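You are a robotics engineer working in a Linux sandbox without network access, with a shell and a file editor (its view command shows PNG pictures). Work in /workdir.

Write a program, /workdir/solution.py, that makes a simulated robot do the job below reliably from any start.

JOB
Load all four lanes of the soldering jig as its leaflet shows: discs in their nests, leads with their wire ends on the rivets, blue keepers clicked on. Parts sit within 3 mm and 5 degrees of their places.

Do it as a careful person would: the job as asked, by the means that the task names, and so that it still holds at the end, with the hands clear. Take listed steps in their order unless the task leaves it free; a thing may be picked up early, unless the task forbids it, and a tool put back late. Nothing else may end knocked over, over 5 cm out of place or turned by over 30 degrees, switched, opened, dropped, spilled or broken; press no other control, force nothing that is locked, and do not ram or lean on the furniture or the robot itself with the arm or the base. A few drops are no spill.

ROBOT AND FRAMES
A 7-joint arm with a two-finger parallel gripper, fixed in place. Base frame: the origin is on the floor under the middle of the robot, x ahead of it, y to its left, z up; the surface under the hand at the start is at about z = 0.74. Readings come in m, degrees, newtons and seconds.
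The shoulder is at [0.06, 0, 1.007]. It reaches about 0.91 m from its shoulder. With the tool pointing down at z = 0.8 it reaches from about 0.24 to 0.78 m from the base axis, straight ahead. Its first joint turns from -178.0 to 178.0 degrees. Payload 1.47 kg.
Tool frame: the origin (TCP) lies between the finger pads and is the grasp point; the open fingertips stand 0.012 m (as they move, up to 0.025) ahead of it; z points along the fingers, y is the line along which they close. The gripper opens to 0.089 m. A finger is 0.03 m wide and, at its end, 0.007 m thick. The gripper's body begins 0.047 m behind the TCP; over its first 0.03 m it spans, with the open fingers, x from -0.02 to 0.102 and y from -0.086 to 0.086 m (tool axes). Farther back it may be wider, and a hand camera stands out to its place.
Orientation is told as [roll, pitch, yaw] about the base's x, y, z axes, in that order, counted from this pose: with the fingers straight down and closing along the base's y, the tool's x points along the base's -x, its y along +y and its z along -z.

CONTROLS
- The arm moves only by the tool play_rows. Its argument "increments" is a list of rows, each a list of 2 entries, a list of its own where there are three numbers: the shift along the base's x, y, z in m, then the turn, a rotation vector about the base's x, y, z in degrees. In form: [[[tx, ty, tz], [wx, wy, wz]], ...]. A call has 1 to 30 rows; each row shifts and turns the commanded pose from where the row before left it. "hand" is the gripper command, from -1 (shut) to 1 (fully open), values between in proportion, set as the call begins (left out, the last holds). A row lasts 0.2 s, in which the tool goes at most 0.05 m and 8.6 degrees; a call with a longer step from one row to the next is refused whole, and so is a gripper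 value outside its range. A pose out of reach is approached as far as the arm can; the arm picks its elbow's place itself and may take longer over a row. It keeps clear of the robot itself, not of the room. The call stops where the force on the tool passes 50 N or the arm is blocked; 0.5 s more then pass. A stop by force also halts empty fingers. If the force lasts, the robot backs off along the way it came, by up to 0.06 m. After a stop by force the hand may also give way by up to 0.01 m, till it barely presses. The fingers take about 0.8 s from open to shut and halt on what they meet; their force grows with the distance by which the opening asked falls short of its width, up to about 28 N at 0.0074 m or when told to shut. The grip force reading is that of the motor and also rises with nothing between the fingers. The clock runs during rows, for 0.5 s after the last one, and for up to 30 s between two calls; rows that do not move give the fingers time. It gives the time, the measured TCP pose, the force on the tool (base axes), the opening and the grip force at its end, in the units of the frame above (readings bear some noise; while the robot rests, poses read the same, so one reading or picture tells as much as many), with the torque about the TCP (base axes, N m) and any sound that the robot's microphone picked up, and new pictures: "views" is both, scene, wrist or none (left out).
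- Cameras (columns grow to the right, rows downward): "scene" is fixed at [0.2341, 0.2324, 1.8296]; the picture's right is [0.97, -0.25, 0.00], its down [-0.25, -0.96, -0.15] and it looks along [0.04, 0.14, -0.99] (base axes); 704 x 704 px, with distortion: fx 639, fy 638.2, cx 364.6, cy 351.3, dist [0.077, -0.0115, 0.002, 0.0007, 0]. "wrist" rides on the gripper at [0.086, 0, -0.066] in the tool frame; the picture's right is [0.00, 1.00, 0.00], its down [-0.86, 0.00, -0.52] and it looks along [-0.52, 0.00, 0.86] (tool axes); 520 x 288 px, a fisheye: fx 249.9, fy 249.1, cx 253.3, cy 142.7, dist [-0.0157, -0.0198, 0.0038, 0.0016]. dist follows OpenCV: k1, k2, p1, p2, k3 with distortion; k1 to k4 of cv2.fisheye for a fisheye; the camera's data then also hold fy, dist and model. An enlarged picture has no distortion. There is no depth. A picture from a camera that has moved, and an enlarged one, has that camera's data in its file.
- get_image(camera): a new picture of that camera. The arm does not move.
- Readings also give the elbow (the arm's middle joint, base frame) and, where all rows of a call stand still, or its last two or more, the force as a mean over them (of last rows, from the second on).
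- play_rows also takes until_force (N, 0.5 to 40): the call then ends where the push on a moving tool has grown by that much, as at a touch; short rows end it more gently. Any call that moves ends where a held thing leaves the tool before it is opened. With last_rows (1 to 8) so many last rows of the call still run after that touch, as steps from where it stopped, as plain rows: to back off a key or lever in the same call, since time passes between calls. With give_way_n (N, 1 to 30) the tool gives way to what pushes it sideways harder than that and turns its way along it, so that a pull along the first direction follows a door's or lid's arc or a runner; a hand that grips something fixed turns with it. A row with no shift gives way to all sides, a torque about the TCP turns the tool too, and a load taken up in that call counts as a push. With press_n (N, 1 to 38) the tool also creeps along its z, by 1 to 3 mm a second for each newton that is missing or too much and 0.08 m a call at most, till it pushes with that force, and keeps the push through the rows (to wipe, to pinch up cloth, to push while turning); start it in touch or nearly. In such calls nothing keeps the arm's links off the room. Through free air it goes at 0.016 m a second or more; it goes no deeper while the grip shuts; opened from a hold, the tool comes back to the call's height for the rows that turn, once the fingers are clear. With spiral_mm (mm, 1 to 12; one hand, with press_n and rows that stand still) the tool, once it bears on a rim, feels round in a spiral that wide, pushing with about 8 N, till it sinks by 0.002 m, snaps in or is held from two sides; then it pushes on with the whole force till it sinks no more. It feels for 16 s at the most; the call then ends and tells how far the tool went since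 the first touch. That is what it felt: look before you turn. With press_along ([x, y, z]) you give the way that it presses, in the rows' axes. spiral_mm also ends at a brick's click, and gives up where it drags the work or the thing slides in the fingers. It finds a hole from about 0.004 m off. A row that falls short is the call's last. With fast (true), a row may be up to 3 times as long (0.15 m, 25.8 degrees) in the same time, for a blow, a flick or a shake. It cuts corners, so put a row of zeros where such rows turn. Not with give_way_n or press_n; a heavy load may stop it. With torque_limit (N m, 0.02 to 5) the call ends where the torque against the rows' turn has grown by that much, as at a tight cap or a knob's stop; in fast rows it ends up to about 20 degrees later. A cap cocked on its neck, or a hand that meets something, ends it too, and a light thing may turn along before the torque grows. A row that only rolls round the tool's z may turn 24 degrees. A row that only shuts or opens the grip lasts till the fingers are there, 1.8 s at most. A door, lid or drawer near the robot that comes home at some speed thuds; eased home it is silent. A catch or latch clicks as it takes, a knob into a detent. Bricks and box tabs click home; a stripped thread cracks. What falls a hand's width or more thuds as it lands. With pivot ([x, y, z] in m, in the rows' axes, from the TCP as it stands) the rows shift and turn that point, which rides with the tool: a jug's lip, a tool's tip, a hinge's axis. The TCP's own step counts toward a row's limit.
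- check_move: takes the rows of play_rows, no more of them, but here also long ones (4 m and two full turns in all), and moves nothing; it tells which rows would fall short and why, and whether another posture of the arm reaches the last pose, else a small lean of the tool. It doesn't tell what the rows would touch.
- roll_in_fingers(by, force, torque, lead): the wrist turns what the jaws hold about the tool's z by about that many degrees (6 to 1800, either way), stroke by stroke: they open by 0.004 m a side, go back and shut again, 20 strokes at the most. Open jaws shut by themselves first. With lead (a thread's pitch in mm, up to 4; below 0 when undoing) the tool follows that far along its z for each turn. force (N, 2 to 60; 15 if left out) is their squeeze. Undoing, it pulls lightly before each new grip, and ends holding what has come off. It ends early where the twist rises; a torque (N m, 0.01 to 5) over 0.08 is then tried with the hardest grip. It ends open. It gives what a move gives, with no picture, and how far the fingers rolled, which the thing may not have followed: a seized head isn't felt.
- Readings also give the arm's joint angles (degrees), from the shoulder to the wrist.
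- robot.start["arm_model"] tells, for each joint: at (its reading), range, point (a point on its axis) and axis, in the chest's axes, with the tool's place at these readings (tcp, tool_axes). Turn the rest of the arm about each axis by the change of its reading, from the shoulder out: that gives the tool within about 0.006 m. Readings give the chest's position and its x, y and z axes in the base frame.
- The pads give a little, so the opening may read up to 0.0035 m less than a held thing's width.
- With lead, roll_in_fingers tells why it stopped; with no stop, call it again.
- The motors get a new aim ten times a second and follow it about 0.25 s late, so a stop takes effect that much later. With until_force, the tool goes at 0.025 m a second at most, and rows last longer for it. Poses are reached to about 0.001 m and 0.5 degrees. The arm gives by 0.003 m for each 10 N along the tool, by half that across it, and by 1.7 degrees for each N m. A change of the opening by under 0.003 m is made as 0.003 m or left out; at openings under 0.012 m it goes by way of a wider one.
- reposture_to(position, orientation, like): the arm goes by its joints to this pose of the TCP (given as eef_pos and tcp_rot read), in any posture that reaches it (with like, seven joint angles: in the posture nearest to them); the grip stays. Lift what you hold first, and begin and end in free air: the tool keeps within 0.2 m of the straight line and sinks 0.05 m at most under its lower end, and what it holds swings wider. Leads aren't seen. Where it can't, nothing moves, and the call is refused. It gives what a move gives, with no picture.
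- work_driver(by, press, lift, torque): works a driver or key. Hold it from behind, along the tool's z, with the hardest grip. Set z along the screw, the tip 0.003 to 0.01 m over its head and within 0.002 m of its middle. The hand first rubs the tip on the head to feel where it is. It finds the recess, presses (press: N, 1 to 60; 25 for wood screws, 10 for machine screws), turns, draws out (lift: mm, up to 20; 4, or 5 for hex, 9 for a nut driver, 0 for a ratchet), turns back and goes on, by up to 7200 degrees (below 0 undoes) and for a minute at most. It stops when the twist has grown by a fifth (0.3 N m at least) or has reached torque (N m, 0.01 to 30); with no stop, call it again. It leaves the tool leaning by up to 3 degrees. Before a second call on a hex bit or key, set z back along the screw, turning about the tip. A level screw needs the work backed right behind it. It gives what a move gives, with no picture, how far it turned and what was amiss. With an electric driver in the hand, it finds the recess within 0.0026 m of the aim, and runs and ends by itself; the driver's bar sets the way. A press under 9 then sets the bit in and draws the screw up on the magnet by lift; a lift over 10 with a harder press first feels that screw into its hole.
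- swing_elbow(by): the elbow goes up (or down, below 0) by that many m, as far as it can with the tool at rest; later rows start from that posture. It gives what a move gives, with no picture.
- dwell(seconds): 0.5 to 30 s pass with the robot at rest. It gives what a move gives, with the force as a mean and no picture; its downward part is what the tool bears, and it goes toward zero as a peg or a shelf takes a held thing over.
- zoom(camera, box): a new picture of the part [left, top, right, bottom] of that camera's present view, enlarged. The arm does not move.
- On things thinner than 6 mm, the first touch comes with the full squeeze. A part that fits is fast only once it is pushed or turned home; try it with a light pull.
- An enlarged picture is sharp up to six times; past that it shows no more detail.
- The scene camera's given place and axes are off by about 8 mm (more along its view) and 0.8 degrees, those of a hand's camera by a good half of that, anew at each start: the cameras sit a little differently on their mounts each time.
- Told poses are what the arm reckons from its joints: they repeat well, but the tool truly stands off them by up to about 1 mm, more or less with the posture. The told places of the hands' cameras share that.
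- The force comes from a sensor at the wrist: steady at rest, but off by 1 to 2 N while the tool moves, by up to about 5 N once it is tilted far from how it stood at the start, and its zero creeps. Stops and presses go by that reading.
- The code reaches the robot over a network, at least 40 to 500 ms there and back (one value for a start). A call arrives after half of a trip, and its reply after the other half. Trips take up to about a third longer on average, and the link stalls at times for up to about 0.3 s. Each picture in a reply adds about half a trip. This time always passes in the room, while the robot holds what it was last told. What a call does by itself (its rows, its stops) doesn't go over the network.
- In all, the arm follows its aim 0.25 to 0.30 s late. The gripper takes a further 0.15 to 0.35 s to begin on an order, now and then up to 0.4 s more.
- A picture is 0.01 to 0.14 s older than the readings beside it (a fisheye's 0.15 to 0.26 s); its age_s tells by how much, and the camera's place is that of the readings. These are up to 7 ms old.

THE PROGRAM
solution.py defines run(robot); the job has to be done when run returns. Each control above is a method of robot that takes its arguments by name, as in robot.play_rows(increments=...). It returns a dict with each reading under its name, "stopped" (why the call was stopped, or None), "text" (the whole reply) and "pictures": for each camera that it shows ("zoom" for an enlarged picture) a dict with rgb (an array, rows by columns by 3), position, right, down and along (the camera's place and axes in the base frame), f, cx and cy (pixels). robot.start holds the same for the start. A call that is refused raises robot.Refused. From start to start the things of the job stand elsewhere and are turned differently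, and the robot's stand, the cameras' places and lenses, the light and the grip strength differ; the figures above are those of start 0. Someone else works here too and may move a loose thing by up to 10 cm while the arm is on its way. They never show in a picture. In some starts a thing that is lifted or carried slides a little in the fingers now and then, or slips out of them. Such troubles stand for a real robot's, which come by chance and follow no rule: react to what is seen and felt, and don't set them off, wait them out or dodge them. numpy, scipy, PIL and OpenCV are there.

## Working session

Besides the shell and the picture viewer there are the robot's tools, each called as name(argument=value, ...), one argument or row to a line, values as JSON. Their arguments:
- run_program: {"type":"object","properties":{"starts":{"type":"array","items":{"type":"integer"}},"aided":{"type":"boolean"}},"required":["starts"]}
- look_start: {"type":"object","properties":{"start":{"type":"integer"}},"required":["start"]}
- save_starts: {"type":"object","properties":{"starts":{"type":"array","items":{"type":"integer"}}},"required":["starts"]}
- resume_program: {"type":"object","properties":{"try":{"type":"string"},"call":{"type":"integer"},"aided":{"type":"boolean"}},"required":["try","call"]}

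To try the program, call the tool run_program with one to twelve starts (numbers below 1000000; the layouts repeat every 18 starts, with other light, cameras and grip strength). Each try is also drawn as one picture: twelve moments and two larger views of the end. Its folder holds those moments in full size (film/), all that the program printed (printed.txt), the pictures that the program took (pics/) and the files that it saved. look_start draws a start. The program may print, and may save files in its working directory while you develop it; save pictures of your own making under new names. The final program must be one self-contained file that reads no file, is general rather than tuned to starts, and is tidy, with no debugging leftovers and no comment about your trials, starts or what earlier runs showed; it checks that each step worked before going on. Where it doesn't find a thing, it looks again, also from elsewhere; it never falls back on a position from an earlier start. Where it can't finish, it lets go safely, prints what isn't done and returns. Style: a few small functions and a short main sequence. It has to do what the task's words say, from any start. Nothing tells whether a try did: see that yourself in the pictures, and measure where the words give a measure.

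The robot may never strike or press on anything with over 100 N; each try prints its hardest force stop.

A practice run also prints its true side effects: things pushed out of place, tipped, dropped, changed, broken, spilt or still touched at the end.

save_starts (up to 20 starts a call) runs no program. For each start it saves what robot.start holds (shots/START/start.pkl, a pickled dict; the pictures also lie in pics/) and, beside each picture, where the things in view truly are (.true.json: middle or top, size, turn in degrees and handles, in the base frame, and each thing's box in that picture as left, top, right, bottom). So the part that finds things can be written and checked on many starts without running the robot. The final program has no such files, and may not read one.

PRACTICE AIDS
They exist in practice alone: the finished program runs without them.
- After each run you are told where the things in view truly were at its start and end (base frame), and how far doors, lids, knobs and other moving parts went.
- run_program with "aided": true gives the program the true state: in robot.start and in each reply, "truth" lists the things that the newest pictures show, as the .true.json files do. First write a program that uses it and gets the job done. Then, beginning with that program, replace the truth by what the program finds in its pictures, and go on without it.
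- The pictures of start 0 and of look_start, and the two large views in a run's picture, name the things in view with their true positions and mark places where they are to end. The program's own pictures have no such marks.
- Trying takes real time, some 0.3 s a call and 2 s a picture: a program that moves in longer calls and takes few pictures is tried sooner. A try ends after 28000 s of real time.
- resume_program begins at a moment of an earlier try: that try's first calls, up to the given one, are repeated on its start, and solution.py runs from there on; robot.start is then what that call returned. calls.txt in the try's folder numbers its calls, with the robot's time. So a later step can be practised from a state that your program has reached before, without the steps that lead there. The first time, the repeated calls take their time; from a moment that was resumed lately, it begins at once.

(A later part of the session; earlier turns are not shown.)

```bash
cd /workdir && cat src/4_*.py src/5_*.py
```

```text
# ---------------------------------------------------------------- the arm

DOWN = turn("x", 180)  # the tool pointing down, its camera towards +x
FULL_OPENING = 89


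class Chain:
    """The arm's joints."""

    def __init__(self, start):
        model = start["arm_model"]
        chest = frame(np.transpose(start["chest axes"]), 1000 * np.array(start["chest position"]))
        self.zero, self.limits = np.array(model["at"]), np.array(model["range"], float)
        self.limits[[3, 4, 6]] = (42, 176), (-90, 90), (-165, 165)
        self.points = place(chest, 1000 * np.array(model["point"]))
        self.axes = unit(model["axis"] @ chest[:3, :3].T)
        axes = Rotation.from_matrix(np.transpose(model["tool_axes"])).as_matrix()
        self.tool = chest @ frame(axes, 1000 * np.array(model["tcp"]))
        self.foot = shift(*self.points[0, :2])

    def forward(self, joints):
        """The tool's pose, and how it shifts and turns with each degree of each joint."""
        spins = Rotation.from_rotvec(self.axes * (joints - self.zero)[:, None], degrees=True).as_matrix()
        links = np.array(list(accumulate((frame(s, p - s @ p) for s, p in zip(spins, self.points)), np.matmul)))
        tool, axes = links[-1] @ self.tool, np.einsum("jab,jb->ja", links[:, :3, :3], self.axes)
        levers = tool[:3, 3] - place(links, self.points[:, None])[:, 0]
        return tool, np.c_[np.radians(np.cross(axes, levers)), axes].T

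    def solve(self, pose, joints=None, slack=0):
        """Joint angles for a pose, near the given ones or else comfortable with the elbow up; None if there are none."""
        limits = self.limits + (slack, -slack)
        azimuth, *_, twist = self.polar(pose)
        weights, free = np.repeat([1, 5], 3), joints is not None
        forearm = place(pose, (0, 0, -300)) - self.points[1]
        if not free and forearm[2] < 50 and norm(forearm[:2]) < 260:
            return None
        joints = joints if free else np.array([azimuth, 15, 0, 85, 0, 60, -twist])
        for _ in range(25):
            tool, slopes = self.forward(joints)
            miss = weights * np.r_[(pose - tool)[:3, 3], turn_vector(pose @ inv(tool))]
            if norm(miss) < 0.5:
                return joints if free or abs(joints[2]) < 30 - slack else None
            slopes = weights[:, None] * slopes * (joints[:, None] != limits).all(1)
            step = slopes.T @ np.linalg.solve(slopes @ slopes.T + 0.02 * np.eye(6), miss)
            joints = joints + step * min(1, 25 / abs(step).max())
            joints = joints if free else np.clip(joints, *limits.T)
        return None

    def sweep(self, first, last):
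        """The tool's poses as the joints go evenly from the first angles to the last."""
        return [self.forward(joints)[0] for joints in np.linspace(first, last, int(norm(last - first) / 7) + 2)[1:]]

    def polar(self, pose):
        """A pose as azimuth, radius, height, two angles of lean, and twist about the tool's axis."""
        position = pose[:3, 3] - self.foot[:3, 3]
        turned = turn("z", -bearing(position)) @ pose @ DOWN
        lean = -upright_turn(turned[:3, 2])
        twist = bearing((screw(-lean) @ turned)[:3, 0])
        return np.array([bearing(position), norm(position[:2]), position[2], *lean[:2], twist])

    def unpolar(self, values):
        azimuth, radius, height, *lean, twist = values
        return self.foot @ turn("z", azimuth) @ screw((*lean, 0), (radius, 0, height)) @ turn("z", twist) @ DOWN


class Arm:
    """The robot with its gripper and wrist camera; `load` is the part in the fingers, and `hold` its pose there."""

    def __init__(self, robot):
        self.robot, self.reading, self.chain = robot, robot.start, Chain(robot.start)
        self.aim, self.load, self.hold = self.pose, None, None
        self.lens = robot.start["pictures"]["wrist"]
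        self.mount = self.told_mount = inv(self.pose) @ camera_pose(self.lens)

    @property
    def pose(self):
        axes = Rotation.from_euler("xyz", self.reading["tcp_rot"], degrees=True).as_matrix()
        return frame(axes, 1000 * np.array(self.reading["eef_pos"])) @ turn("y", 180)

    @property
    def opening(self):
        return 1000 * self.reading["width"]

    def arrived(self, aim, reading, feeling=False):
        """Take in the reply to a move; tells whether the tool got to its aim. Only a move that feels may be stopped."""
        self.reading = reading
        there = not reading["stopped"] and max(apart(aim, self.pose)) < 3.5
        self.aim = between(aim, self.pose, 0.5) if there else self.pose
        if self.load and self.opening < 5:
            lost, self.load = self.load, None
            raise Trouble(f"the {lost.kind.name} slipped out of the fingers")
        if reading["stopped"] and not feeling:
            raise Trouble(f"the arm was stopped ({reading['stopped']})")
        return there

    def follow(self, poses, step=45, **options):
        """Go straight from pose to pose, `step` at most in a row; a repeated pose is a short rest."""
        way = []
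        for start, end in zip([self.aim, *poses], poses):
            count = int(max(np.divide(apart(start, end), (step, 8)))) + 1
            way += [between(start, end, (k + 1) / count) for k in range(count)]
        feeling = "until_force" in options or "press_n" in options
        for stretch in (way[first:first + 30] for first in range(0, len(way), 30)):
            rows = [[((end - start)[:3, 3] / 1000).tolist(), turn_vector(end @ inv(start)).tolist()]
                    for start, end in zip([self.aim, *stretch], stretch)]
            if not self.arrived(stretch[-1], self.robot.play_rows(increments=rows, **options), feeling):
                return False
        return True

    def go(self, poses, step=45):
        if not self.follow(poses, step):
            raise Trouble("the arm fell short of its aim")

    def wait(self, count=1, **options):
        self.follow([self.aim] * count, **options)

    def grip(self, opening):
        self.wait(hand=float(np.clip(2 * opening / FULL_OPENING - 1, -1, 1)))

    def reposture(self, pose):
        """Go by the joints to a pose, in a comfortable posture; tells whether the tool got there."""
        angles = Rotation.from_matrix((pose @ turn("y", 180))[:3, :3]).as_euler("xyz", degrees=True)
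        try:
            reading = self.robot.reposture_to(position=(pose[:3, 3] / 1000).tolist(), orientation=angles.tolist(),
                                              like=self.chain.solve(pose).tolist())
        except self.robot.Refused:
            return False
        return self.arrived(pose, reading)

    def facing(self, target, axes, distance, below=0):
        """The pose with these axes in which the camera sees the target so far away, so many degrees below its axis."""
        sight = place(self.mount @ turn("x", -below), (0, 0, distance))
        return shift(*target) @ axes @ shift(*-sight)

    def zoom(self, left, top, side):
        picture = self.robot.zoom(camera="wrist", box=[left, top, left + side, top + side])["pictures"]["zoom"]
        return View(picture, camera_pose(picture) @ inv(self.told_mount), self.mount, self.opening)

    def look(self, points):
        """An enlarged picture that takes in the points, as far as the camera can."""
        local, size = place(inv(self.pose @ self.mount), points), np.array(self.lens["rgb"].shape[1::-1])
        angles = np.arctan2(norm(local[:, :2], axis=1), local[:, 2])[:, None]
        pixels = np.clip(self.lens["f"] * angles * unit(local[:, :2]) + (self.lens["cx"], self.lens["cy"]), 0, size)
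        side = int(np.clip(np.ptp(pixels, axis=0).max(), 90, size[1]))
        corner = np.clip((pixels.min(0) + pixels.max(0) - side) / 2, 0, size - side)
        return self.zoom(*corner.astype(int).tolist(), side)

    def body(self):
        """Points all over the hand and what it holds, in the tool's frame."""
        held = [place(self.hold, self.load.kind.shape.cloud[::4])] if self.load else []
        return np.vstack([HAND.cloud, fingers(round(self.opening)).cloud, *held])

    def route(self, goal, terrain):
        """A free way up, across and down to the goal, as legs of poses: a low one, or else one drawn in or higher."""
        links, body, ends = self.chain, self.body(), (self.aim, goal)

        def raised(pose, height):
            return shift(z=max(terrain.table + height - place(pose, body)[:, 2].min(), 0)) @ pose

        if links.solve(goal) is None:
            return None
        for height, radius in product((64, 85, 120, 200, 320), (2000, 560, 490, 420)):
            polars = [links.polar(raised(pose, height)) for pose in ends]
            high = [raised(pose, min(height, 100) if polar[1] > radius else height) for pose, polar in zip(ends, polars)]
            corners = [links.unpolar([a, radius, *rest]) for a, r, *rest in polars if r > radius] + high[1:]
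            joints = [links.solve(high[0], np.array(self.reading["joint angles"])), *map(links.solve, corners)]
            if all(angles is not None for angles in joints):
                legs = [links.sweep(a, b)[:-1] + [corner] for a, b, corner in zip(joints, joints[1:], corners)]
                if all(terrain.gap(place(pose, body)) > 2 for leg in legs for pose in leg):
                    return [high[:1], *legs]
        return None

    def travel(self, goal, terrain, gently=False):
        """Go to the goal by the joints, which keeps the posture comfortable, or gently by rows where they get there."""
        legs = self.route(goal, terrain)
        if not legs:
            raise Trouble("there is no free way for the arm")
        if gently:
            if not self.follow(legs[0] + sum(legs, []) + legs[-1][-1:] + [goal] * 3):
                self.travel(goal, terrain)
            return
        if max(apart(self.aim, legs[0][0])) > 1:
            self.follow(legs[0])
        for leg in legs[1:]:
            if not self.reposture(leg[-1]):
                self.go(leg)
        self.go([goal] * 3)


# ---------------------------------------------------------------- the kinds of part

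FIT_FOR_LANES = 2.1  # dearer grasps serve only to move a part aside
ROLL = 24  # how far an upturned lead is rolled to bring it back over


@dataclass(eq=False)
class Grasp:
    pose: np.ndarray  # of the tool, in the part's frame
    width: float
    cost: float


@dataclass(eq=False)
class Kind:
    name: str
    shape: Shape
    template: tuple  # the arguments with which the chart finds it
    heart: tuple  # the point that the template marks
    focus: tuple  # the point to look at from close by
    clear: float  # a likeness that other things do not reach
    usual: tuple  # how far its pose may be off the template's, and the ways it usually lies
    tumbled: tuple  # the same after a fall
    slide: tuple  # how far it may have slid in the fingers
    steady: tuple  # how far it may seem to be off in the fingers if it has not slid
    stances: list  # the ways it can be set down, the best first
    tipping: float  # let go at this tilt off a stance, it falls into that stance
    seats: list  # its poses in a lane
    tolerance: float  # how far off its seat it may seem to be
    leeway: tuple  # from where to where its seat is felt for, along and across the lane
    catch: float  # from how far off the seat takes it in
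    grasps: list


@dataclass(eq=False)
class Part:
    kind: Kind
    pose: np.ndarray
    lane: float = None  # set once it is known to sit there
    tries: int = 0

    @property
    def points(self):
        return place(self.pose, self.kind.shape.cloud)

    def matches(self, other):
        return self.kind is other.kind and norm(place(self.pose - other.pose, self.kind.heart)) < 12


def grasps(pinch, width, depths, leans=(0,), rolls=(0,), offset=0, cost=0, sides=(0, 180)):
    """Grasps that close along the pinch's y axis and lean towards its x axis, with the camera on either side.

    The fingertips reach past the pinch by one of the depths; the first of each choice is the best.
    """
    return [Grasp(pinch @ turn("y", -lean) @ turn("x", roll) @ DOWN @ shift(-offset, 0, depth - fingertip(width))
                  @ turn("z", side), width,
                  cost + min(abs(lean - leans[0]) / 20 + abs(roll) / 5, 3) + side / 150 + (depths[0] - depth) / 4)
            for depth, lean, roll, side in product(depths, leans, rolls, sides)]


def all_round(shape, pinch, width, depths, step, offsets):
    """Grasps from any side of the pinch's y axis, in which the fingers meet no wider piece of the part."""
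    def shuts(grasp):
        x, y, z = place(inv(grasp.pose), shape.cloud).T
        return not ((abs(x) < 16) & (abs(y) > width / 2 + 0.6) & (z < fingertip(width) + 1)).any()

    return [grasp for lean, offset in product(range(0, 360, step), offsets)
            for grasp in grasps(pinch, width, depths, [lean], offset=offset, cost=3 + abs(offset) / 20) if shuts(grasp)]


def turns(axis, step, stop=360):
    return [turn(axis, angle) for angle in range(0, stop, step)]


def any_way_up(count=40):
    """Postures that are evenly spread over all there are."""
    ups = [turn("z", 137.5 * k)[:3, 0] * np.sqrt(1 - z * z) + (0, 0, z) for k, z in enumerate(np.linspace(1, -1, count))]
    return [heading @ screw(upright_turn(up)) for heading, up in product(turns("z", 30), ups)]


def disc_kind():
    shape, bar, rim = disc_shape(), shift(18.4, 0, 19.3), shift(z=5)
    holds = all_round(shape, rim, 25.6, [3, 2], 8, spread_out(12, 4)) + all_round(shape, bar, 28, [2.5], 15, (0, 11, -11))
    for heading in turns("z", 20, 180)[1:]:
        holds += all_round(shape, rim @ heading, 25.6, [2.5], 20, (0, 11, -11))
    for offset, cost in ((-3, 0), (9, 2.2)):
        holds += grasps(bar, 28, [4.5], [27 + lean for lean in spread_out(180, 13)], spread_out(22, 11), offset, cost)
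    return Kind("disc", shape, template=(disc_score, 45, 16), heart=(0, 0, 4), focus=(6, 0, 8), clear=0.5,
                usual=((2, 2, 7, 2.5, 2.5, 8), turns("z", 20)), tumbled=((9, 9, 9, 2, 2, 6), any_way_up()),
                slide=(2, 4, 1, 1.5, 0.7, 1.5), steady=(0, 0, 1, 1, 1, 1),
                stances=[np.eye(4), turn("y", -154.6)], tipping=72, seats=[shift(85, 0, 22)],
                tolerance=2.2, leeway=((-3.2, -2.5), (1.8, 2.5)), catch=1.5, grasps=holds)


def lead_kind():
    holds = grasps(shift(-24), 23.5, [4.5, 3], [0], spread_out(28, 14), cost=2.5)
    for x in (80, 65, 95, 50, 110, 125, 35, 140, 160, 25, 195):
        cost = abs(x - 78) / 40
        holds += grasps(shift(x), 9.2, [4.5, 3], [0], spread_out(180, 14), cost=cost)
        for end, roll in product((0, 180), spread_out(180, 14)):
            pinch = shift(x) @ turn("x", roll) @ turn("z", end)
            holds += grasps(pinch, 9.2, [3.5, 2], [15, 28], offset=-11, cost=cost + 1.5 + min(abs(roll) / 5, 3))
    for end in (0, 180):
        holds += grasps(shift(-24) @ turn("z", end), 23.5, [3.5, 2], [15, 28], spread_out(14, 14), -11, 4)
    tumbles = [end @ turn("y", pitch) @ roll for end, pitch, roll in product(turns("z", 180), (-7, 0, 7), turns("x", 30))]
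    return Kind("lead", lead_shape(), template=(lead_score, 2, 7, 200), heart=(105, 0, 0), focus=(40, 0, 0), clear=0.36,
                usual=((0, 4, 0.8, 7, 2, 12), [np.eye(4)]), tumbled=((10, 3, 1, 6, 2, 9), tumbles),
                slide=(0, 2, 0.4, 0, 0.5, 0.4), steady=(0, 0, 1, 0, 1, 0),
                stances=[turn("y", 1.5) @ roll for roll in turns("x", 180)], tipping=60, seats=[shift(-185, 0, 30)],
                tolerance=2.5, leeway=((-5, 0), (5, 0)), catch=0.9, grasps=holds)


def keeper_kind():
    shape, lying, holds = keeper_shape(), turn("y", 90), []
    for end in turns("z", 180):
        holds += grasps(shift(z=16) @ end, 15.8, [4.5], [0, 15, 28], offset=7, sides=[0])
        for offset, cost in ((-12, 0), (-14, 0.4)):
            holds += grasps(shift(z=15) @ end @ lying @ turn("z", 180), 15.8, [5.3, 4], offset=offset, cost=cost)
    for pinch, width, depths in ((shift(z=15), 15.8, [4.5]), (shift(z=4.5), 35.8, [2.5, 0]),
                                 (shift(z=10) @ turn("z", 90), 13.8, [3, -3]),
                                 (shift(z=10.4) @ turn("x", 90), 20.8, [2.5, -1])):
        holds += all_round(shape, pinch, width, depths, 15, spread_out(12, 6))
    usual = [heading @ inv(lying) for heading in turns("z", 20)] + turns("z", 20, 180)
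    return Kind("keeper", shape, template=(keeper_score, 360, 6), heart=(0, 0, 8), focus=(0, 0, 8), clear=0.34,
                usual=((2, 2, 7, 2.5, 2.5, 8), usual), tumbled=((9, 9, 9, 2, 2, 6), any_way_up()),
                slide=(1, 3, 1, 1.5, 0.7, 1.5), steady=(0, 0, 1, 1, 1, 1),
                stances=[np.eye(4), lying, inv(lying), *(turn("x", angle) for angle in (180, 130, -130))], tipping=28,
                seats=[shift(z=35) @ end for end in turns("z", 180)],
                tolerance=3.5, leeway=((-1.5, -1.5), (1.5, 1.5)), catch=1.4, grasps=holds)


KINDS = DISC, LEAD, KEEPER = disc_kind(), lead_kind(), keeper_kind()


def lowered(kind, pose, height):
    """The pose raised or lowered until the part touches this height."""
    return shift(z=height - place(pose, kind.shape.corners)[:, 2].min()) @ pose


def righted(kind, pose, stance):
    """The pose turned about the part's heart into a stance."""
    heart = shift(*place(pose, kind.heart))
    return heart @ screw(upright_turn(pose[:3, :3] @ stance[2, :3])) @ inv(heart) @ pose


def colour(views, points):
    """The mean brightness, redness and blueness that the views show at the points."""
    colours = [sample(view.colour, view.project(points)[None])[0, view.shows(points)] for view in views]
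    return np.vstack([np.zeros(3), *colours]).mean(0)


def locate(kind, views, spot, table, expected=None):
    """The likeliest pose of a part near an upright frame, and its likeness; one that is expected may lie any way up."""
    def merit(candidate):
        return likeness(kind.shape, views, candidate)

    def sought(near, doubt, postures):
        return fit(kind.shape, views, near, doubt, np.array(postures) @ shift(*np.negative(kind.heart)), table - 1)

    pose = sought(spot, *kind.usual)
    if expected is not None:
        pose = max(refine(kind.shape, views, expected, kind.usual[0]), pose, key=merit)
        for share in (1, 0, 1):
            if merit(pose) < 0.68:
                other = sought(between(spot, level(pose, kind.heart), share), *kind.tumbled)
                pose = other if merit(other) > merit(pose) + 0.05 else pose
    flat = lowered(kind, righted(kind, pose, max(kind.stances, key=lambda stance: stance[2] @ pose[2])), table)
    flat = shift(z=PLATE_TOP if (pose - flat)[2, 3] > PLATE_TOP / 2 else 0) @ flat
    if abs(place(flat - pose, kind.shape.corners)).max() < 5:
        pose = refine(kind.shape, views, flat, (0, 0, 3, 2, 2, 0), (1.5, 1, 0.7))
    if kind is LEAD:
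        red = np.vstack([np.linspace(a, b, 8) for wire in RED_WIRE for a, b in zip(wire, wire[1:])])
        pose = max(pose, pose @ turn("x", 180), key=lambda side: colour(views, place(side, red))[1] + 0.02 * side[2, 2])
    if kind is KEEPER and colour(views, place(pose, kind.shape.cloud[::8])) @ (0, -1, 1) < 0.15:
        return pose, 0
    return pose, merit(pose)
```

```bash
cd /workdir && cat src/6_*.py src/7_*.py
```

```text
# ---------------------------------------------------------------- what is on the table

TABLE_HEIGHT = 740
CLUTTER_HEIGHT = 60
# The points of the jig's frame over which the table is surveyed; the later ones serve when something is missing.
STATIONS = ((-10, 170, 0), (-80, -90, 0), (50, -60, 0), (-130, 130, 0), (-140, -190, 0), (20, 290, 0))


class Bench:
    """The jig, the other fixtures by their shapes, the parts, and the lie of the ground between them."""

    def __init__(self, jig, foot):
        self.jig, self.parts = jig, []
        self.phantoms, self.misses = [], []  # parts that a close look did not find; tool poses at which a grasp failed
        self.fixtures = {JIG: jig, COLUMN: foot @ shift(z=jig[2, 3])}
        self.ground = np.zeros((Chart.SIZE * Chart.CELL,) * 2, np.float32)

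    def move_jig(self, pose):
        """Note that the jig has been pushed along the table, with what sits in it."""
        jig = shift(z=self.jig[2, 3] - pose[2, 3]) @ level(pose)
        self.parts = [Part(part.kind, jig @ inv(self.jig) @ part.pose, part.lane) for part in self.parts if part.lane]
        self.jig = self.fixtures[JIG] = jig

    def things(self, but=None):
        return [(part.kind.shape, part.pose) for part in self.parts if part is not but]

    def terrain(self, margin=4, but=None):
        return Terrain(self.jig, self.ground, [*self.fixtures.items(), *self.things(but)], margin)

    def relief(self, things, margin):
        return Terrain(self.jig, 0 * self.ground, things, margin)

    def loose(self, kind=None):
        return [part for part in self.parts if part.lane is None and kind in (None, part.kind)]

    def empty_lanes(self, kind):
        return [lane for lane in LANES if not any(part.kind is kind and part.lane == lane for part in self.parts)]

    def next_kind(self):
        return next((kind for kind in KINDS if self.empty_lanes(kind)), None)

    def lacks(self, kind):
        return len(self.loose(kind)) < len(self.empty_lanes(kind))

    def add(self, part):
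        """Take in a part, unless it is known already; what it covers is no clutter."""
        if not any(map(part.matches, self.parts)):
            self.parts.append(part)
            self.ground[(self.relief([(part.kind.shape, part.pose)], 10).heights > 0) & (self.ground > 0)] = 0


class Terrain:
    """The heights of the ground and of (shape, pose) pairs on it, widened by a margin, in cells of one millimetre."""

    def __init__(self, jig, ground, things, margin):
        self.jig, self.table, self.heights = jig, jig[2, 3], ground.copy()
        for shape, pose in things:
            points = place(pose, shape.cloud)
            np.maximum.at(self.heights, self.cells(points), np.float32(points[:, 2] - self.table))
        self.heights = cv2.erode(cv2.dilate(self.heights, np.ones((2 * margin + 5,) * 2)), np.ones((5, 5)))

    def cells(self, points):
        cells = np.round(place(inv(self.jig), points)[:, 1::-1]).astype(int) + len(self.heights) // 2
        return tuple(np.clip(cells, 0, len(self.heights) - 1).T)

    def under(self, points):
        return self.heights[self.cells(points)]

    def gap(self, points):
        return (points[:, 2] - self.table - self.under(points)).min()


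def station(arm, jig, point):
    """A reachable pose from which the camera overlooks the table around a point of the jig's frame."""
    for lean, distance in ((28, 520), (22, 500), (38, 520), (14, 470), (50, 520)):
        pose = arm.facing(place(jig, point), frame(jig[:3, :3], 0) @ turn("y", -lean) @ DOWN, distance, -9)
        if arm.chain.solve(pose) is not None:
            return pose
    raise Trouble("the arm cannot overlook the table")


def panorama(arm):
    return [arm.zoom(left, 0, 200) for left in (63, 243)]


def spot_jig(views, origin):
    """The jig's pose, if the views show it on the table around a frame."""
    for spot in Chart(views, origin @ shift(z=PLATE_TOP)).find(jig_score, 3):
        jig = fit(JIG, views, spot @ shift(z=-PLATE_TOP), (0.5, 0.5, 1, 3, 3, 9))
        if likeness(JIG, views, jig) > 0.27:
            return jig
    return None


def find_jig(arm):
    """Look for the jig from above, first where the scene camera points; gives its rough pose and a view of it."""
    scene = camera_pose(arm.robot.start["pictures"]["scene"])
    azimuth, radius = arm.chain.polar(scene @ shift(z=(TABLE_HEIGHT - scene[2, 3]) / scene[2, 2]))[:2]
    arm.go([shift(z=max(TABLE_HEIGHT + 340 - arm.aim[2, 3], 0)) @ arm.aim])
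    for swing, radius in [(0, max(radius, 400)), *product(spread_out(120, 30), (420, 580))]:
        guess = arm.chain.unpolar([np.clip(azimuth + swing, -160, 160), radius, TABLE_HEIGHT, 0, 0, 0]) @ DOWN
        arm.reposture(station(arm, guess, (0, 0, 0)))
        arm.grip(FULL_OPENING)
        views = panorama(arm)
        if (jig := spot_jig(views, guess)) is not None:
            return jig, views[0]
    raise Trouble("the jig was not found")


def reconcile(told_mount, jig, sightings):
    """The camera's mount and the level jig that best agree with (tool pose, jig pose seen by the camera) pairs."""
    marks = box((-200, 80), (-80, 80), (20,))

    def poses(values):
        return told_mount @ screw(values[:3], values[3:6]), level(jig) @ screw((0, 0, values[6]), values[7:])

    def misses(values):
        mount, pose = poses(values)
        return np.r_[np.ravel([place(tool @ mount @ seen - pose, marks) for tool, seen in sightings]),
                     values[:3] / 0.6, values[3:6] / 10]

    return poses(least_squares(misses, np.zeros(10), loss="soft_l1").x)


def calibrate(arm, jig, view):
    """Work out how the camera truly sits on the hand by seeing the jig from several sides; gives the bench."""
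    sightings = [(view.tool, inv(view.camera) @ jig)]
    outward = bearing((jig - arm.chain.foot)[:3, 3])
    for twist, lean in ((75, 25), (0, 0), (-75, 25), (-40, 0), (40, 25), (90, 0), (-90, 0)):
        pose = arm.facing(place(jig, (-70, 0, 0)), turn("z", outward + twist) @ turn("y", -lean) @ DOWN, 290, -8)
        terrain = Bench(level(jig), arm.chain.foot).terrain()
        if arm.route(pose, terrain):
            arm.travel(pose, terrain)
            view = arm.zoom(109, 0, 288)
            seen = fit(JIG, [view], level(jig), (0.5, 0.5, 0.6, 5, 5, 6))
            if likeness(JIG, [view], seen) > 0.25:
                sightings.append((view.tool, inv(view.camera) @ seen))
                arm.mount, jig = reconcile(arm.told_mount, jig, sightings)
        if len(sightings) == 4:
            return Bench(jig, arm.chain.foot)
    raise Trouble("the jig could not be measured")


def gather(bench, chart, views, kind):
    """Add the parts of a kind that the views show clearly, in the chart or in the seats; gives the doubtful ones."""
    seats = [bench.jig @ shift(y=lane) @ kind.seats[0] @ shift(*kind.heart) for lane in bench.empty_lanes(kind)]
    doubtful = {}
    for spot in chart.find(*kind.template) + seats:
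        if bench.lacks(kind):
            pose, merit = locate(kind, views, spot, bench.jig[2, 3])
            part = Part(kind, pose)
            part.tries = sum(map(part.matches, bench.phantoms))
            merit -= part.tries / 10
            if merit > kind.clear and not part.tries:
                bench.add(part)
                chart.erase(kind.shape, pose)
            elif merit > 0.15 and not any(map(part.matches, [*bench.parts, *doubtful])):
                doubtful[part] = apart(pose, bench.jig)[0] / 2000 - merit
    return sorted(doubtful, key=doubtful.get)[:3]


def take_stock(bench, views):
    """Add to the bench what the views of the table show, the newest first; gives the parts that are doubtful."""
    origin = bench.jig @ shift(z=PLATE_TOP)
    for spot in Chart(views, origin).find(leaflet_score, 3):
        bench.fixtures[LEAFLET] = spot @ shift(z=-PLATE_TOP)
    leaflet = [fixture for fixture in bench.fixtures.items() if fixture[0] is LEAFLET]
    chart = Chart(views, origin, leaflet)
    chart.erase(JIG, bench.jig, ("other", "brown"))
    for spot in chart.find(rest_score, 3):
        bench.fixtures[REST] = fit(REST, views[:4], spot @ shift(z=-PLATE_TOP), (0, 0, 1, 3, 3, 0))
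        chart.erase(REST, bench.fixtures[REST], ("other",))
    for part in bench.parts:
        chart.erase(part.kind.shape, part.pose)
    doubtful = [part for kind in (LEAD, KEEPER, DISC) for part in gather(bench, chart, views[:4], kind)]
    clutter = cv2.morphologyEx(chart.layers["other"], cv2.MORPH_OPEN, np.ones((9, 9)))
    brink = 1 - cv2.erode(np.float32(chart.top), np.ones((25, 25)))
    brink *= bench.relief(leaflet, 30).heights[::Chart.CELL, ::Chart.CELL] == 0
    bench.ground = np.kron(np.where(clutter, CLUTTER_HEIGHT, -brink / 2), np.ones((Chart.CELL,) * 2, np.float32))
    return doubtful


def overlook(arm, bench, point):
    """Views of the table from one of the stations, set right by the jig that they show."""
    arm.travel(station(arm, bench.jig, point), bench.terrain())
    views = panorama(arm)
    seen = refine(JIG, views, bench.jig, (0.15, 0.15, 0.3, 2, 2, 1))
    if likeness(JIG, views, seen) < 0.2:
        if (seen := spot_jig(views, bench.jig)) is None:
            return views
        bench.move_jig(seen)
    for view in views:
        view.camera = bench.jig @ inv(seen) @ view.camera
    return views


def surroundings(shape, poses, margin):
    return np.vstack([place(pose, shape.corners) + side for pose in poses for side in box(*[(-margin, margin)] * 3)])


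def viewpoints(arm, terrain, part, grasp):
    """Pairs of poses from which to see a part in depth, the first with the hand turned as for the grasp if it can be."""
    target = place(part.pose, part.kind.focus)
    stands = [turn("z", bearing(target - arm.chain.foot[:3, 3]) + twist) @ turn("y", -lean) @ DOWN
              for twist, lean in ((0, 31), (70, 10), (-70, 10), (0, 55), (0, -10))]
    for axes in [frame((part.pose @ grasp.pose)[:3, :3], 0), *stands] if grasp else stands:
        poses = (arm.facing(target, axes, distance, -5) @ shift(y=side)
                 for distance, side in product((175, 240), np.roll((0, 65, -65), part.tries)))
        pair = list(islice((pose for pose in poses
                            if terrain.gap(place(pose, arm.body())) > 20 and arm.route(pose, terrain)), 2))
        if len(pair) == 2:
            yield pair


def examine(arm, bench, part, grasp=None):
    """Measure a part from close by, from more sides if it is hard to see; gives the views."""
    terrain, views, merit = bench.terrain(), [], 0
    for pair in islice(viewpoints(arm, terrain, part, grasp), 2):
        for stand in pair:
            arm.travel(stand, terrain)
            views.append(arm.look(surroundings(part.kind.shape, [part.pose], 12)))
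            views[-1].covers += bench.things(but=part)
        part.pose, merit = locate(part.kind, views, level(part.pose, part.kind.heart), bench.jig[2, 3], part.pose)
        if not 0.2 < merit < 0.52:
            break
    if merit < part.kind.clear:
        bench.phantoms.append(part)
        bench.parts = [other for other in bench.parts if other is not part]
        raise Trouble(f"the {part.kind.name} is not where it seemed to be")
    for view in views:
        view.covers.append((part.kind.shape, part.pose))
    return views


def review(bench, views):
    """Keep the parts that the views show where they were, and in their lanes those that have the rest under them."""
    bench.parts = [part for part in bench.parts
                   if likeness(part.kind.shape, views, part.pose) > (0.3 if part.lane else part.kind.clear)]
    for kind, part in product(KINDS, bench.parts):
        if part.lane in bench.empty_lanes(kind) and KINDS.index(kind) < KINDS.index(part.kind):
            part.lane = None


def survey(arm, bench):
    """See that the parts are where they were, and look for the others, from more places while some are missing."""
    arm.grip(FULL_OPENING)
    known, views = bench.loose(), overlook(arm, bench, STATIONS[0])
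    for point in STATIONS[1:]:
        views = overlook(arm, bench, point) + views
        if point is STATIONS[1]:
            review(bench, views)
        doubtful, needed = take_stock(bench, views), (LEAD, bench.next_kind() or LEAD)
        for part in doubtful:
            if part.kind in needed and bench.lacks(part.kind):
                with suppress(Trouble):
                    examine(arm, bench, part)
                    bench.add(part)
        if LEAFLET in bench.fixtures and not any(map(bench.lacks, needed)):
            break
    for part in bench.loose():
        part.tries = max(other.tries for other in [part, *known] if part.matches(other))
    if LEAFLET not in bench.fixtures:
        raise Trouble("the leaflet was not found")


# ---------------------------------------------------------------- choosing the next move

# How far the fingers open beyond a part's width, and how far they keep from other things: roomy, or else tight.
FITS = ((14, 4), (8, 1), (4, 0))
GRAZING = (4, -1)  # for a part that cannot be had otherwise


@dataclass
class Move:
    """A part to be brought to a goal, in a lane or else in a better place, and the pose in which it will settle."""
    part: Part
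    grasp: Grasp
    opening: float
    goal: np.ndarray
    settled: np.ndarray
    lane: float = None
    way: list = None  # set if it is not lifted: the poses along which the fingertips draw it


@lru_cache(maxsize=None)
def hand_cloud(width, opening, points="cloud"):
    return np.vstack([getattr(shape, points) for shape in (HAND, fingers(round(width)), fingers(round(opening)))])


class Planner:
    """Finds moves for one part, with a given play of the fingers and margin to other things."""

    def __init__(self, arm, bench, part, play, margin):
        self.chain, self.bench, self.part, self.kind, self.play = arm.chain, bench, part, part.kind, play
        self.terrain = bench.terrain(margin, but=part)

    def hand(self, pose, grasp, points="cloud"):
        return place(pose @ grasp.pose, hand_cloud(grasp.width, grasp.width and grasp.width + self.play, points))

    def clears(self, pose, grasp):
        return all(self.terrain.gap(self.hand(pose, grasp, points)) > 0.3 for points in ("corners", "cloud"))

    def allows(self, pose, grasp):
        """Whether the hand can come down on the part at this pose, and shut and open there."""
        tool = pose @ grasp.pose
        return (tool[2, 2] < -0.4 and self.clears(pose, grasp) and abs(self.chain.polar(tool)[3]) < 35
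                and all(max(apart(tool, miss)) > 5 for miss in self.bench.misses)
                and all(self.chain.solve(shift(z=rise) @ tool, slack=3) is not None for rise in (0, 70)))

    def covered(self, pose):
        """Whether another part lies over the part at this pose."""
        points = place(pose, self.kind.shape.cloud)
        over = self.bench.relief(self.bench.things(but=self.part), 0).under(points)
        return (over > points[:, 2] - self.terrain.table + 9).any()

    def cost(self, grasp):
        camera_inward = -unit(self.part.pose[:2, 3] - self.chain.foot[:2, 3]) @ (self.part.pose @ grasp.pose)[:2, 0]
        return grasp.cost + camera_inward / 12

    def handy(self):
        """Whether the part could go straight to a lane as it lies, were one free."""
        best = (grasp for grasp in self.kind.grasps if grasp.cost < 0.7 and grasp.pose[2, 2] < -0.4)
        return not self.covered(self.part.pose) and any(self.allows(self.part.pose, grasp) for grasp in best)

    def to_lane(self):
        part, jig = self.part, self.bench.jig
        lanes = sorted(self.bench.empty_lanes(self.kind), key=lambda y: -abs(y - (inv(jig) @ part.pose)[1, 3]))
        seats = [(lane, jig @ shift(y=lane) @ seat) for lane, seat in product(lanes, self.kind.seats)]
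        taken = self.bench.relief([(other.kind.shape, other.pose) for other in self.bench.loose() if other is not part], 6)
        seats = [(lane, seat) for lane, seat in seats if not taken.under(place(seat, self.kind.shape.cloud)).any()]
        for grasp in sorted((grasp for grasp in self.kind.grasps if grasp.cost < FIT_FOR_LANES), key=self.cost):
            if self.allows(part.pose, grasp):
                for lane, seat in sorted(seats, key=lambda item: abs(self.chain.polar(item[1] @ grasp.pose)[5]) > 90):
                    if self.allows(seat, grasp):
                        return Move(part, grasp, grasp.width + self.play, seat, seat, lane)

    def rolled_over(self, pose):
        """A stroke of the shut fingertips across the grommet of a lead that lies upside down on the bare table."""
        if self.kind is not LEAD or tilt(pose[:3, 2]) < 165 or pose[2, 3] > self.terrain.table + 12:
            return None
        for way, end in product((1, -1), (90, -90)):
            tool = level(pose) @ shift(3.5, -way * ROLL / 2, 10 + fingertip(0)) @ turn("z", end) @ DOWN
            stroke = Grasp(inv(pose) @ tool, 0, 0)
            poses = [shift(*level(pose)[:3, 1] * way * ROLL * share) @ pose for share in (0, 0.7, 1.4, 2)]
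            swept = place(np.array(poses[:3]), LEAD.shape.cloud).reshape(-1, 3)
            if (self.terrain.under(swept).max() <= 0 <= self.floor.under(swept).min()
                    and all(self.allows(stage, stroke) for stage in poses)):
                return Move(self.part, stroke, 0, poses[3], poses[2] @ turn("x", 180), way=poses[3:])

    def presses(self):
        """Ways to set the shut fingertips on top of the part; those that bear on more of it first."""
        points, middle, found = self.part.points, level(self.part.pose, self.kind.heart), []
        for x, y, heading, lean in product(spread_out(15, 5), spread_out(15, 5), turns("z", 20), (0, 20, 55)):
            tool = middle @ shift(x, y) @ heading @ turn("y", -lean) @ DOWN
            local = place(inv(tool), points)
            if len(depths := local[(abs(local[:, :2]) < (14, 6)).all(1), 2]) > 10:
                cost = norm((x, y)) + lean - (depths < depths.min() + 1).sum() / 3
                found.append(Grasp(inv(self.part.pose) @ tool @ shift(z=depths.min() - fingertip(0)), 0, cost))
        return sorted(found, key=lambda press: press.cost)

    @cached_property
    def room(self):
        """For each cell of the terrain, how far it is from whatever stands higher than the part's underside."""
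        heights, bottom = self.terrain.heights, self.part.points[:, 2].min() - self.terrain.table
        return cv2.distanceTransform(np.uint8((heights >= 0) & (heights < bottom + 4)), cv2.DIST_L2, 5).clip(0, 40)

    def roominess(self, pose):
        """The mean room around the part at this pose, less an amount for being far out."""
        points = place(pose, self.kind.shape.cloud)
        return self.room[self.terrain.cells(points)].mean() - max(norm(points.mean(0)[:2] - self.chain.foot[:2, 3]) - 720, 0)

    def ways_out(self, press, twist):
        """Ever longer ways along which the part gains room, in small steps that twist it wherever they can."""
        way = [self.part.pose]
        for _ in range(20):
            pivot = level(way[-1], self.kind.shape.middle)
            nearby = [(pivot @ shift(x, y) @ turn("z", angle) @ inv(pivot) @ way[-1], abs(angle) / 8)
                      for x, y, angle in product((0, 2.5, -2.5), (0, 2.5, -2.5), {0, twist})]
            nearby.sort(key=lambda step: -self.roominess(step[0]) - step[1])
            way = way + [next((pose for pose, _ in nearby if self.allows(pose, press)), way[-1])]
            if np.allclose(way[-1], way[-2]):
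                return
            yield Move(self.part, press, 0, way[-1], way[-1], way=way[1:])

    def dragged(self):
        """A stroke of the shut fingertips that draws a hemmed-in part to where it can be grasped, or has more room."""
        steep = [grasp for grasp in self.kind.grasps if (self.part.pose @ grasp.pose)[2, 2] < -0.93]

        def promise(move):
            free = sum(self.clears(move.goal, grasp) for grasp in steep)
            return (0 if free and self.covered(move.goal) else min(free, 12)) + self.roominess(move.goal) / 10

        presses = islice((press for press in self.presses() if self.allows(self.part.pose, press)), 5)
        return max((move for pair in product(presses, (0, 6, -6)) for move in self.ways_out(*pair)), key=promise, default=None)

    @cached_property
    def floor(self):
        return self.bench.terrain(14, but=self.part)

    @cached_property
    def spots(self):
        """Upright frames on the bare table, each turned away from the arm's foot; the best first."""
        spots = np.array([self.chain.foot @ turn("z", azimuth) @ shift(radius, 0, self.floor.table)
                          for azimuth, radius in product(range(-165, 166, 2), range(400, 680, 20))])
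        points = spots[:, :3, 3]
        costs = (norm(points - self.part.pose[:3, 3], axis=1) / 2 + RANDOM.uniform(0, 30, len(spots))
                 + abs(norm(points[:, :2] - self.chain.foot[:2, 3], axis=1) - 540))
        return spots[[k for k in costs.argsort() if not self.floor.under(points[[k]])]]

    def free_places(self, pose):
        """The places on the bare table for a pose that is given in the frame of a spot."""
        poses, cloud = self.spots @ pose, self.kind.shape.cloud
        points = place(poses, cloud[::len(cloud) // 150])
        return poses[~self.floor.under(points.reshape(-1, 3)).reshape(len(poses), -1).any(1)]

    def releases(self, start, stance, grasps):
        """(grasp, pose) pairs for letting go the part, taken at a start, so that it falls into a stance; the best first."""
        slant, found = upright_turn(stance[:3, :3] @ start[2, :3]), []
        grasps = [grasp for grasp in grasps if (start @ grasp.pose)[2, 2] < -0.4]
        for angle in {min(norm(slant), self.kind.tipping * share) for share in (0, 0.8, 1)}:
            pose = lowered(self.kind, screw(angle * unit(slant)) @ stance @ shift(*np.negative(self.kind.heart)), 0)
            for grasp in grasps:
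                if (pose @ grasp.pose)[2, 2] < -0.4 and (lift := 0.5 - self.hand(pose, grasp, "corners")[:, 2].min()) < 7:
                    found.append((self.cost(grasp) + angle / 90 + max(lift, 0) / 2, grasp, shift(z=max(lift, 0)) @ pose))
        return [entry[1:] for entry in sorted(found, key=lambda entry: entry[0])]

    def onward(self, stance):
        """The best grasps with which the part can go on from a stance on the table: to a lane, or else upright."""
        start, upright = lowered(self.kind, stance, 0), self.kind.stances[0]
        grasps = [grasp for grasp in self.kind.grasps if self.hand(start, grasp, "corners")[:, 2].min() > 0.3]
        if stance is upright:
            return [grasp for grasp in grasps if grasp.cost < 0.7]
        return list(dict.fromkeys(grasp for grasp, _ in self.releases(start, upright, grasps)))[:12]

    def aside(self, grasps):
        """A move to a free place from which the part can go on, in the best stance that can be managed."""
        takes = lru_cache(maxsize=None)(lambda grasp: self.allows(self.part.pose, grasp))
        for stance in self.kind.stances:
            onward = self.onward(stance)
            for grasp, released in islice((p for p in self.releases(self.part.pose, stance, grasps) if takes(p[0])), 5):
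                def awkwardness(heading):
                    *_, sideways, inward, twist = self.chain.polar(self.spots[0] @ heading @ released @ grasp.pose)
                    return abs(sideways) + max(inward, 0) + abs(twist) / 20

                for heading in sorted(turns("z", 15), key=awkwardness):
                    for goal in self.free_places(heading @ released)[:20]:
                        after = lowered(self.kind, righted(self.kind, goal, stance), self.floor.table)
                        if self.allows(goal, grasp) and (self.rolled_over(after) or not onward and self.kind is not LEAD
                                                         or any(self.allows(after, again) for again in onward)):
                            return Move(self.part, grasp, grasp.width + self.play, goal, after)

    def bettered(self):
        return self.rolled_over(self.part.pose) or self.aside(self.kind.grasps)


def ranking(arm, bench, kind):
    """The order in which to better the parts' places: those at empty seats, the ill-lying ones, their neighbours."""
    def near(things, margin):
        relief = bench.relief(things, margin)
        return [part for part in bench.loose() if relief.under(part.points).any()]

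    blocking = near([(kind.shape, bench.jig @ shift(y=lane) @ kind.seats[0]) for lane in bench.empty_lanes(kind)], 20)
    awkward = [part for part in bench.loose(kind) if not Planner(arm, bench, part, *FITS[-1]).handy()]
    neighbours = near([(part.kind.shape, part.pose) for part in blocking + awkward], 30)
    return {part: rank for rank, parts in ((4, bench.loose(kind)), (2, neighbours), (1, awkward), (0, blocking))
            for part in parts}


def plan(arm, bench, kind, parts):
    """The next move towards filling the lanes with this kind: straight there, or else by way of a better place."""
    options = [(-100, part, sizes, Planner.to_lane) for part, sizes in product(parts, FITS) if part.kind is kind]
    for part, rank in ranking(arm, bench, kind).items():
        if part in parts and part.tries < 12:
            options += [(rank, part, sizes, Planner.bettered) for sizes in FITS]
            options += [(rank + 2.2, part, GRAZING, Planner.bettered), (rank + 2.5, part, FITS[-1], Planner.dragged)]
    options.sort(key=lambda option: (option[0] + option[1].tries // 3, -option[2][0], option[1].tries))
    for _, part, sizes, find in options:
        planner = Planner(arm, bench, part, *sizes)
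        if (find is Planner.dragged or part.tries > 3 or not planner.covered(part.pose)) and (move := find(planner)):
            return move
```

```bash
cd /workdir && cat dev/hook.py dev/trace.py dev/save_bench.py dev/t11.py dev/mv.sh dev/log.sh; ls runs | tail -15
```

```text
# ---- development recorder
import pickle as _pickle, time as _time, traceback as _tb
_run = run
LOG = []
def note(*a):
    open("log.txt", "a").write("%6.1f " % _T[0] + " ".join(str(x) for x in a) + "\n")
_T = [0.0]
class _Rec:
    def __init__(s, r): s.r, s.start, s.Refused = r, r.start, r.Refused; LOG.append(("start", {}, s.slim(r.start)))
    def slim(s, v): return {**v, "pictures": {k: {**p, "rgb": None} for k, p in v.get("pictures", {}).items()}}
    def __getattr__(s, n):
        def f(**k):
            v = getattr(s.r, n)(**k); LOG.append((n, k, s.slim(v))); _T[0] = v.get("time_s", _T[0])
            if v.get("stopped") or v.get("heard"): note("  call", len(LOG) - 1, n, {a: b for a, b in k.items() if a != "increments"}, str(v.get("stopped"))[:40], v.get("eef_pos"), v.get("ft_force"), v.get("heard"))
            return v
        return f
def run(robot):
    np.set_printoptions(precision=1, suppress=True, linewidth=200)
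    t = _time.process_time()
    try: _run(_Rec(robot))
    except Exception: print(_tb.format_exc()[-900:])
    finally:
        _pickle.dump(LOG, open("calls.pkl", "wb")); print("sim %.0f cpu %.0f calls %d pics %d" % (_T[0], _time.process_time() - t, len(LOG), sum(c[0] == "zoom" for c in LOG)))


# ---- development tracing
def _pp(pose, ref=None):
    if ref is not None: pose = inv(ref) @ pose
    return "%s %s" % (pose[:3, 3].round(1), turn_vector(pose).round(1))
def _wrap(name, before=None, after=None):
    f = globals()[name]
    def g(*a, **k):
        s = before(*a, **k) if before else None
        r = f(*a, **k)
        if after: after(s, r, *a, **k)
        return r
    globals()[name] = g
def _desc(s, m, arm, b, kind, parts):
    if not m: return note("NO PLAN", kind.name, len(parts))
    t = m.part.pose @ m.grasp.pose; g = m.goal @ m.grasp.pose
    if len(parts) == 1: note("MOVE %s c%.1f o%d lane %s t%d>%d pick %s put %s from %s to %s" % (m.part.kind.name, m.grasp.cost, m.opening - m.grasp.width, m.lane, tilt(m.part.pose[:3, 2]), tilt(m.settled[:3, 2]), arm.chain.polar(t).round().astype(int)[[1, 3, 4, 5]], arm.chain.polar(g).round().astype(int)[[1, 3, 4, 5]], (inv(b.jig) @ m.part.pose)[:3, 3].astype(int), (inv(b.jig) @ m.settled)[:2, 3].astype(int)))
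_wrap("plan", None, _desc)
LOCS = []
def _loc(s, r, kind, views, spot, table, *exp):
    names = {k.shape: k.name for k in KINDS}
    LOCS.append(dict(call=len(LOG) - 1, kind=kind.name, spot=spot, table=table, exp=exp, pose=r[0], merit=r[1], views=[(v.call, v.camera, [(names[c], p) for c, p in v.covers[1:]]) for v in views]))
    _pickle.dump(LOCS, open("locs.pkl", "wb"))
    if exp: note(" examine #%d" % (len(LOG) - 1), kind.name, _pp(r[0], exp[0]), "tilt %d like %.2f" % (tilt(r[0][:3, 2]), r[1]))
_wrap("locate", None, _loc)
_zoom = Arm.zoom
def _z(self, *a):
    v = _zoom(self, *a); v.call = len(LOG) - 1; return v
Arm.zoom = _z
_wrap("take_stock", lambda b, v: note(" stock", ["%s%.2f" % (p.kind.name[0], likeness(p.kind.shape, v[:4], p.pose)) for p in b.parts]), lambda s, r, b, v: note(" stock", ["%s%.2f" % (p.kind.name[0], likeness(p.kind.shape, v[:4], p.pose)) for p in b.loose()]))
_wrap("pick", None, lambda s, r, arm, b, m: note(" picked w %.1f" % arm.opening, _pp(arm.hold @ m.grasp.pose)))
_wrap("measure_hold", lambda arm, b, g: arm.hold, lambda s, v, arm, b, g: note(" hold #%d" % (len(LOG) - 1), _pp(arm.hold, s), "w %.1f" % arm.opening))
_wrap("jig_as_seen", None, lambda s, r, b, v: note(" jig", _pp(r, b.jig)))
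_wrap("survey", None, lambda s, r, arm, b: (note("SURVEY #%d" % (len(LOG) - 1), "".join(p.kind.name[0].upper() if p.lane else p.kind.name[0] for p in b.parts)), save_bench(arm, b, "bench_%03d.pkl" % len(LOG))))
_print = print
def print(*a):
    _print(*a); note("PRINT", *a)


def save_bench(arm, bench, name="bench.pkl"):
    import pickle
    start = {**arm.robot.start, "pictures": {"wrist": arm.robot.start["pictures"]["wrist"]}}
    pickle.dump(dict(start=start, mount=arm.mount, jig=bench.jig, ground=bench.ground, leaflet=bench.fixtures.get(LEAFLET), rest=bench.fixtures.get(REST),
                     parts=[(p.kind.name, p.pose) for p in bench.parts]), open(name, "wb"))
exec(open('/workdir/dev/lib.py').read())
from multiprocessing import Pool
def one(run):
    out=[]; a,b=bench_at(run,24)
    for e in locs(run):
        if e['exp'] and e['kind']=='lead' and min(apart(e['exp'][0],b.jig@shift(-185,y,30))[0] for y in LANES)<.1:
            V=loc_case(run,e); r=refine(LEAD.shape,V,e['exp'][0],LEAD.usual[0]); mid=shift(*LEAD.shape.middle)
            f=lambda p:'%s %s l%.2f s%.2f'%((inv(e['exp'][0]@mid)@p@mid)[:3,3].round(1),turn_vector(inv(e['exp'][0])@p).round(1),likeness(LEAD.shape,V,p),support(LEAD.shape,V,p))
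            bad=lambda p:apart(p@mid,e['exp'][0]@mid)[0]>2.5 or apart(p,e['exp'][0])[1]>4
            out.append('%s %d found %s | refined %s'%(run[9:],e['call'],f(e['pose']),f(r)) if bad(e['pose']) or bad(r) else '')
    return out
runs=[r.split('/')[-1] for r in sorted(glob.glob('/workdir/runs/02[345]_start*')) if not r.endswith('109')]
with Pool(2) as P: R=sum(P.map(one,runs),[])
print(len(R)); print(re.sub(r'\. |  +',' ','\n'.join(filter(None,R))))
#!/bin/bash
# mv.sh run t0 t1 [extra pattern]
awk -v a=${2:-0} -v b=${3:-99999} '$1>=a && $1<=b' /workdir/runs/$1/log.txt | grep -E "PRINT|MOVE|DROP|stroke|SURVEY|NO PLAN${4:+|$4}" | grep -v "forced drop" | sed 's/\. / /g; s/\.\]/]/g; s/-0 /0 /g; s/  */ /g; s/\[ /[/g; s/ \]/]/g; s/PRINT Setback:/!!/; s/pick \[.*from/from/; s/play_rows//' | cut -c1-125
#!/bin/bash
# log.sh run from to [grep -v pattern]
awk -v a=$2 -v b=$3 '$1>=a && $1<=b' /workdir/runs/$1/log.txt | grep -Ev "${4:- jig | hold }" | sed 's/\. / /g; s/\.\]/]/g; s/-0 /0 /g; s/  */ /g; s/\[ /[/g; s/ \]/]/g; s/stopped in row/row/; s/: the force on the tool / F /; s/play_rows//; s/ None$//; s/PRINT Trying again://; s/.until_force.: /uf/' | cut -c1-135
024_start111
024_start112
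024_start113
024_start114
024_start115
025_start116
025_start117
025_start118
025_start119
025_start120
025_start121
025_start122
025_start123
025_start124
025_start125
```

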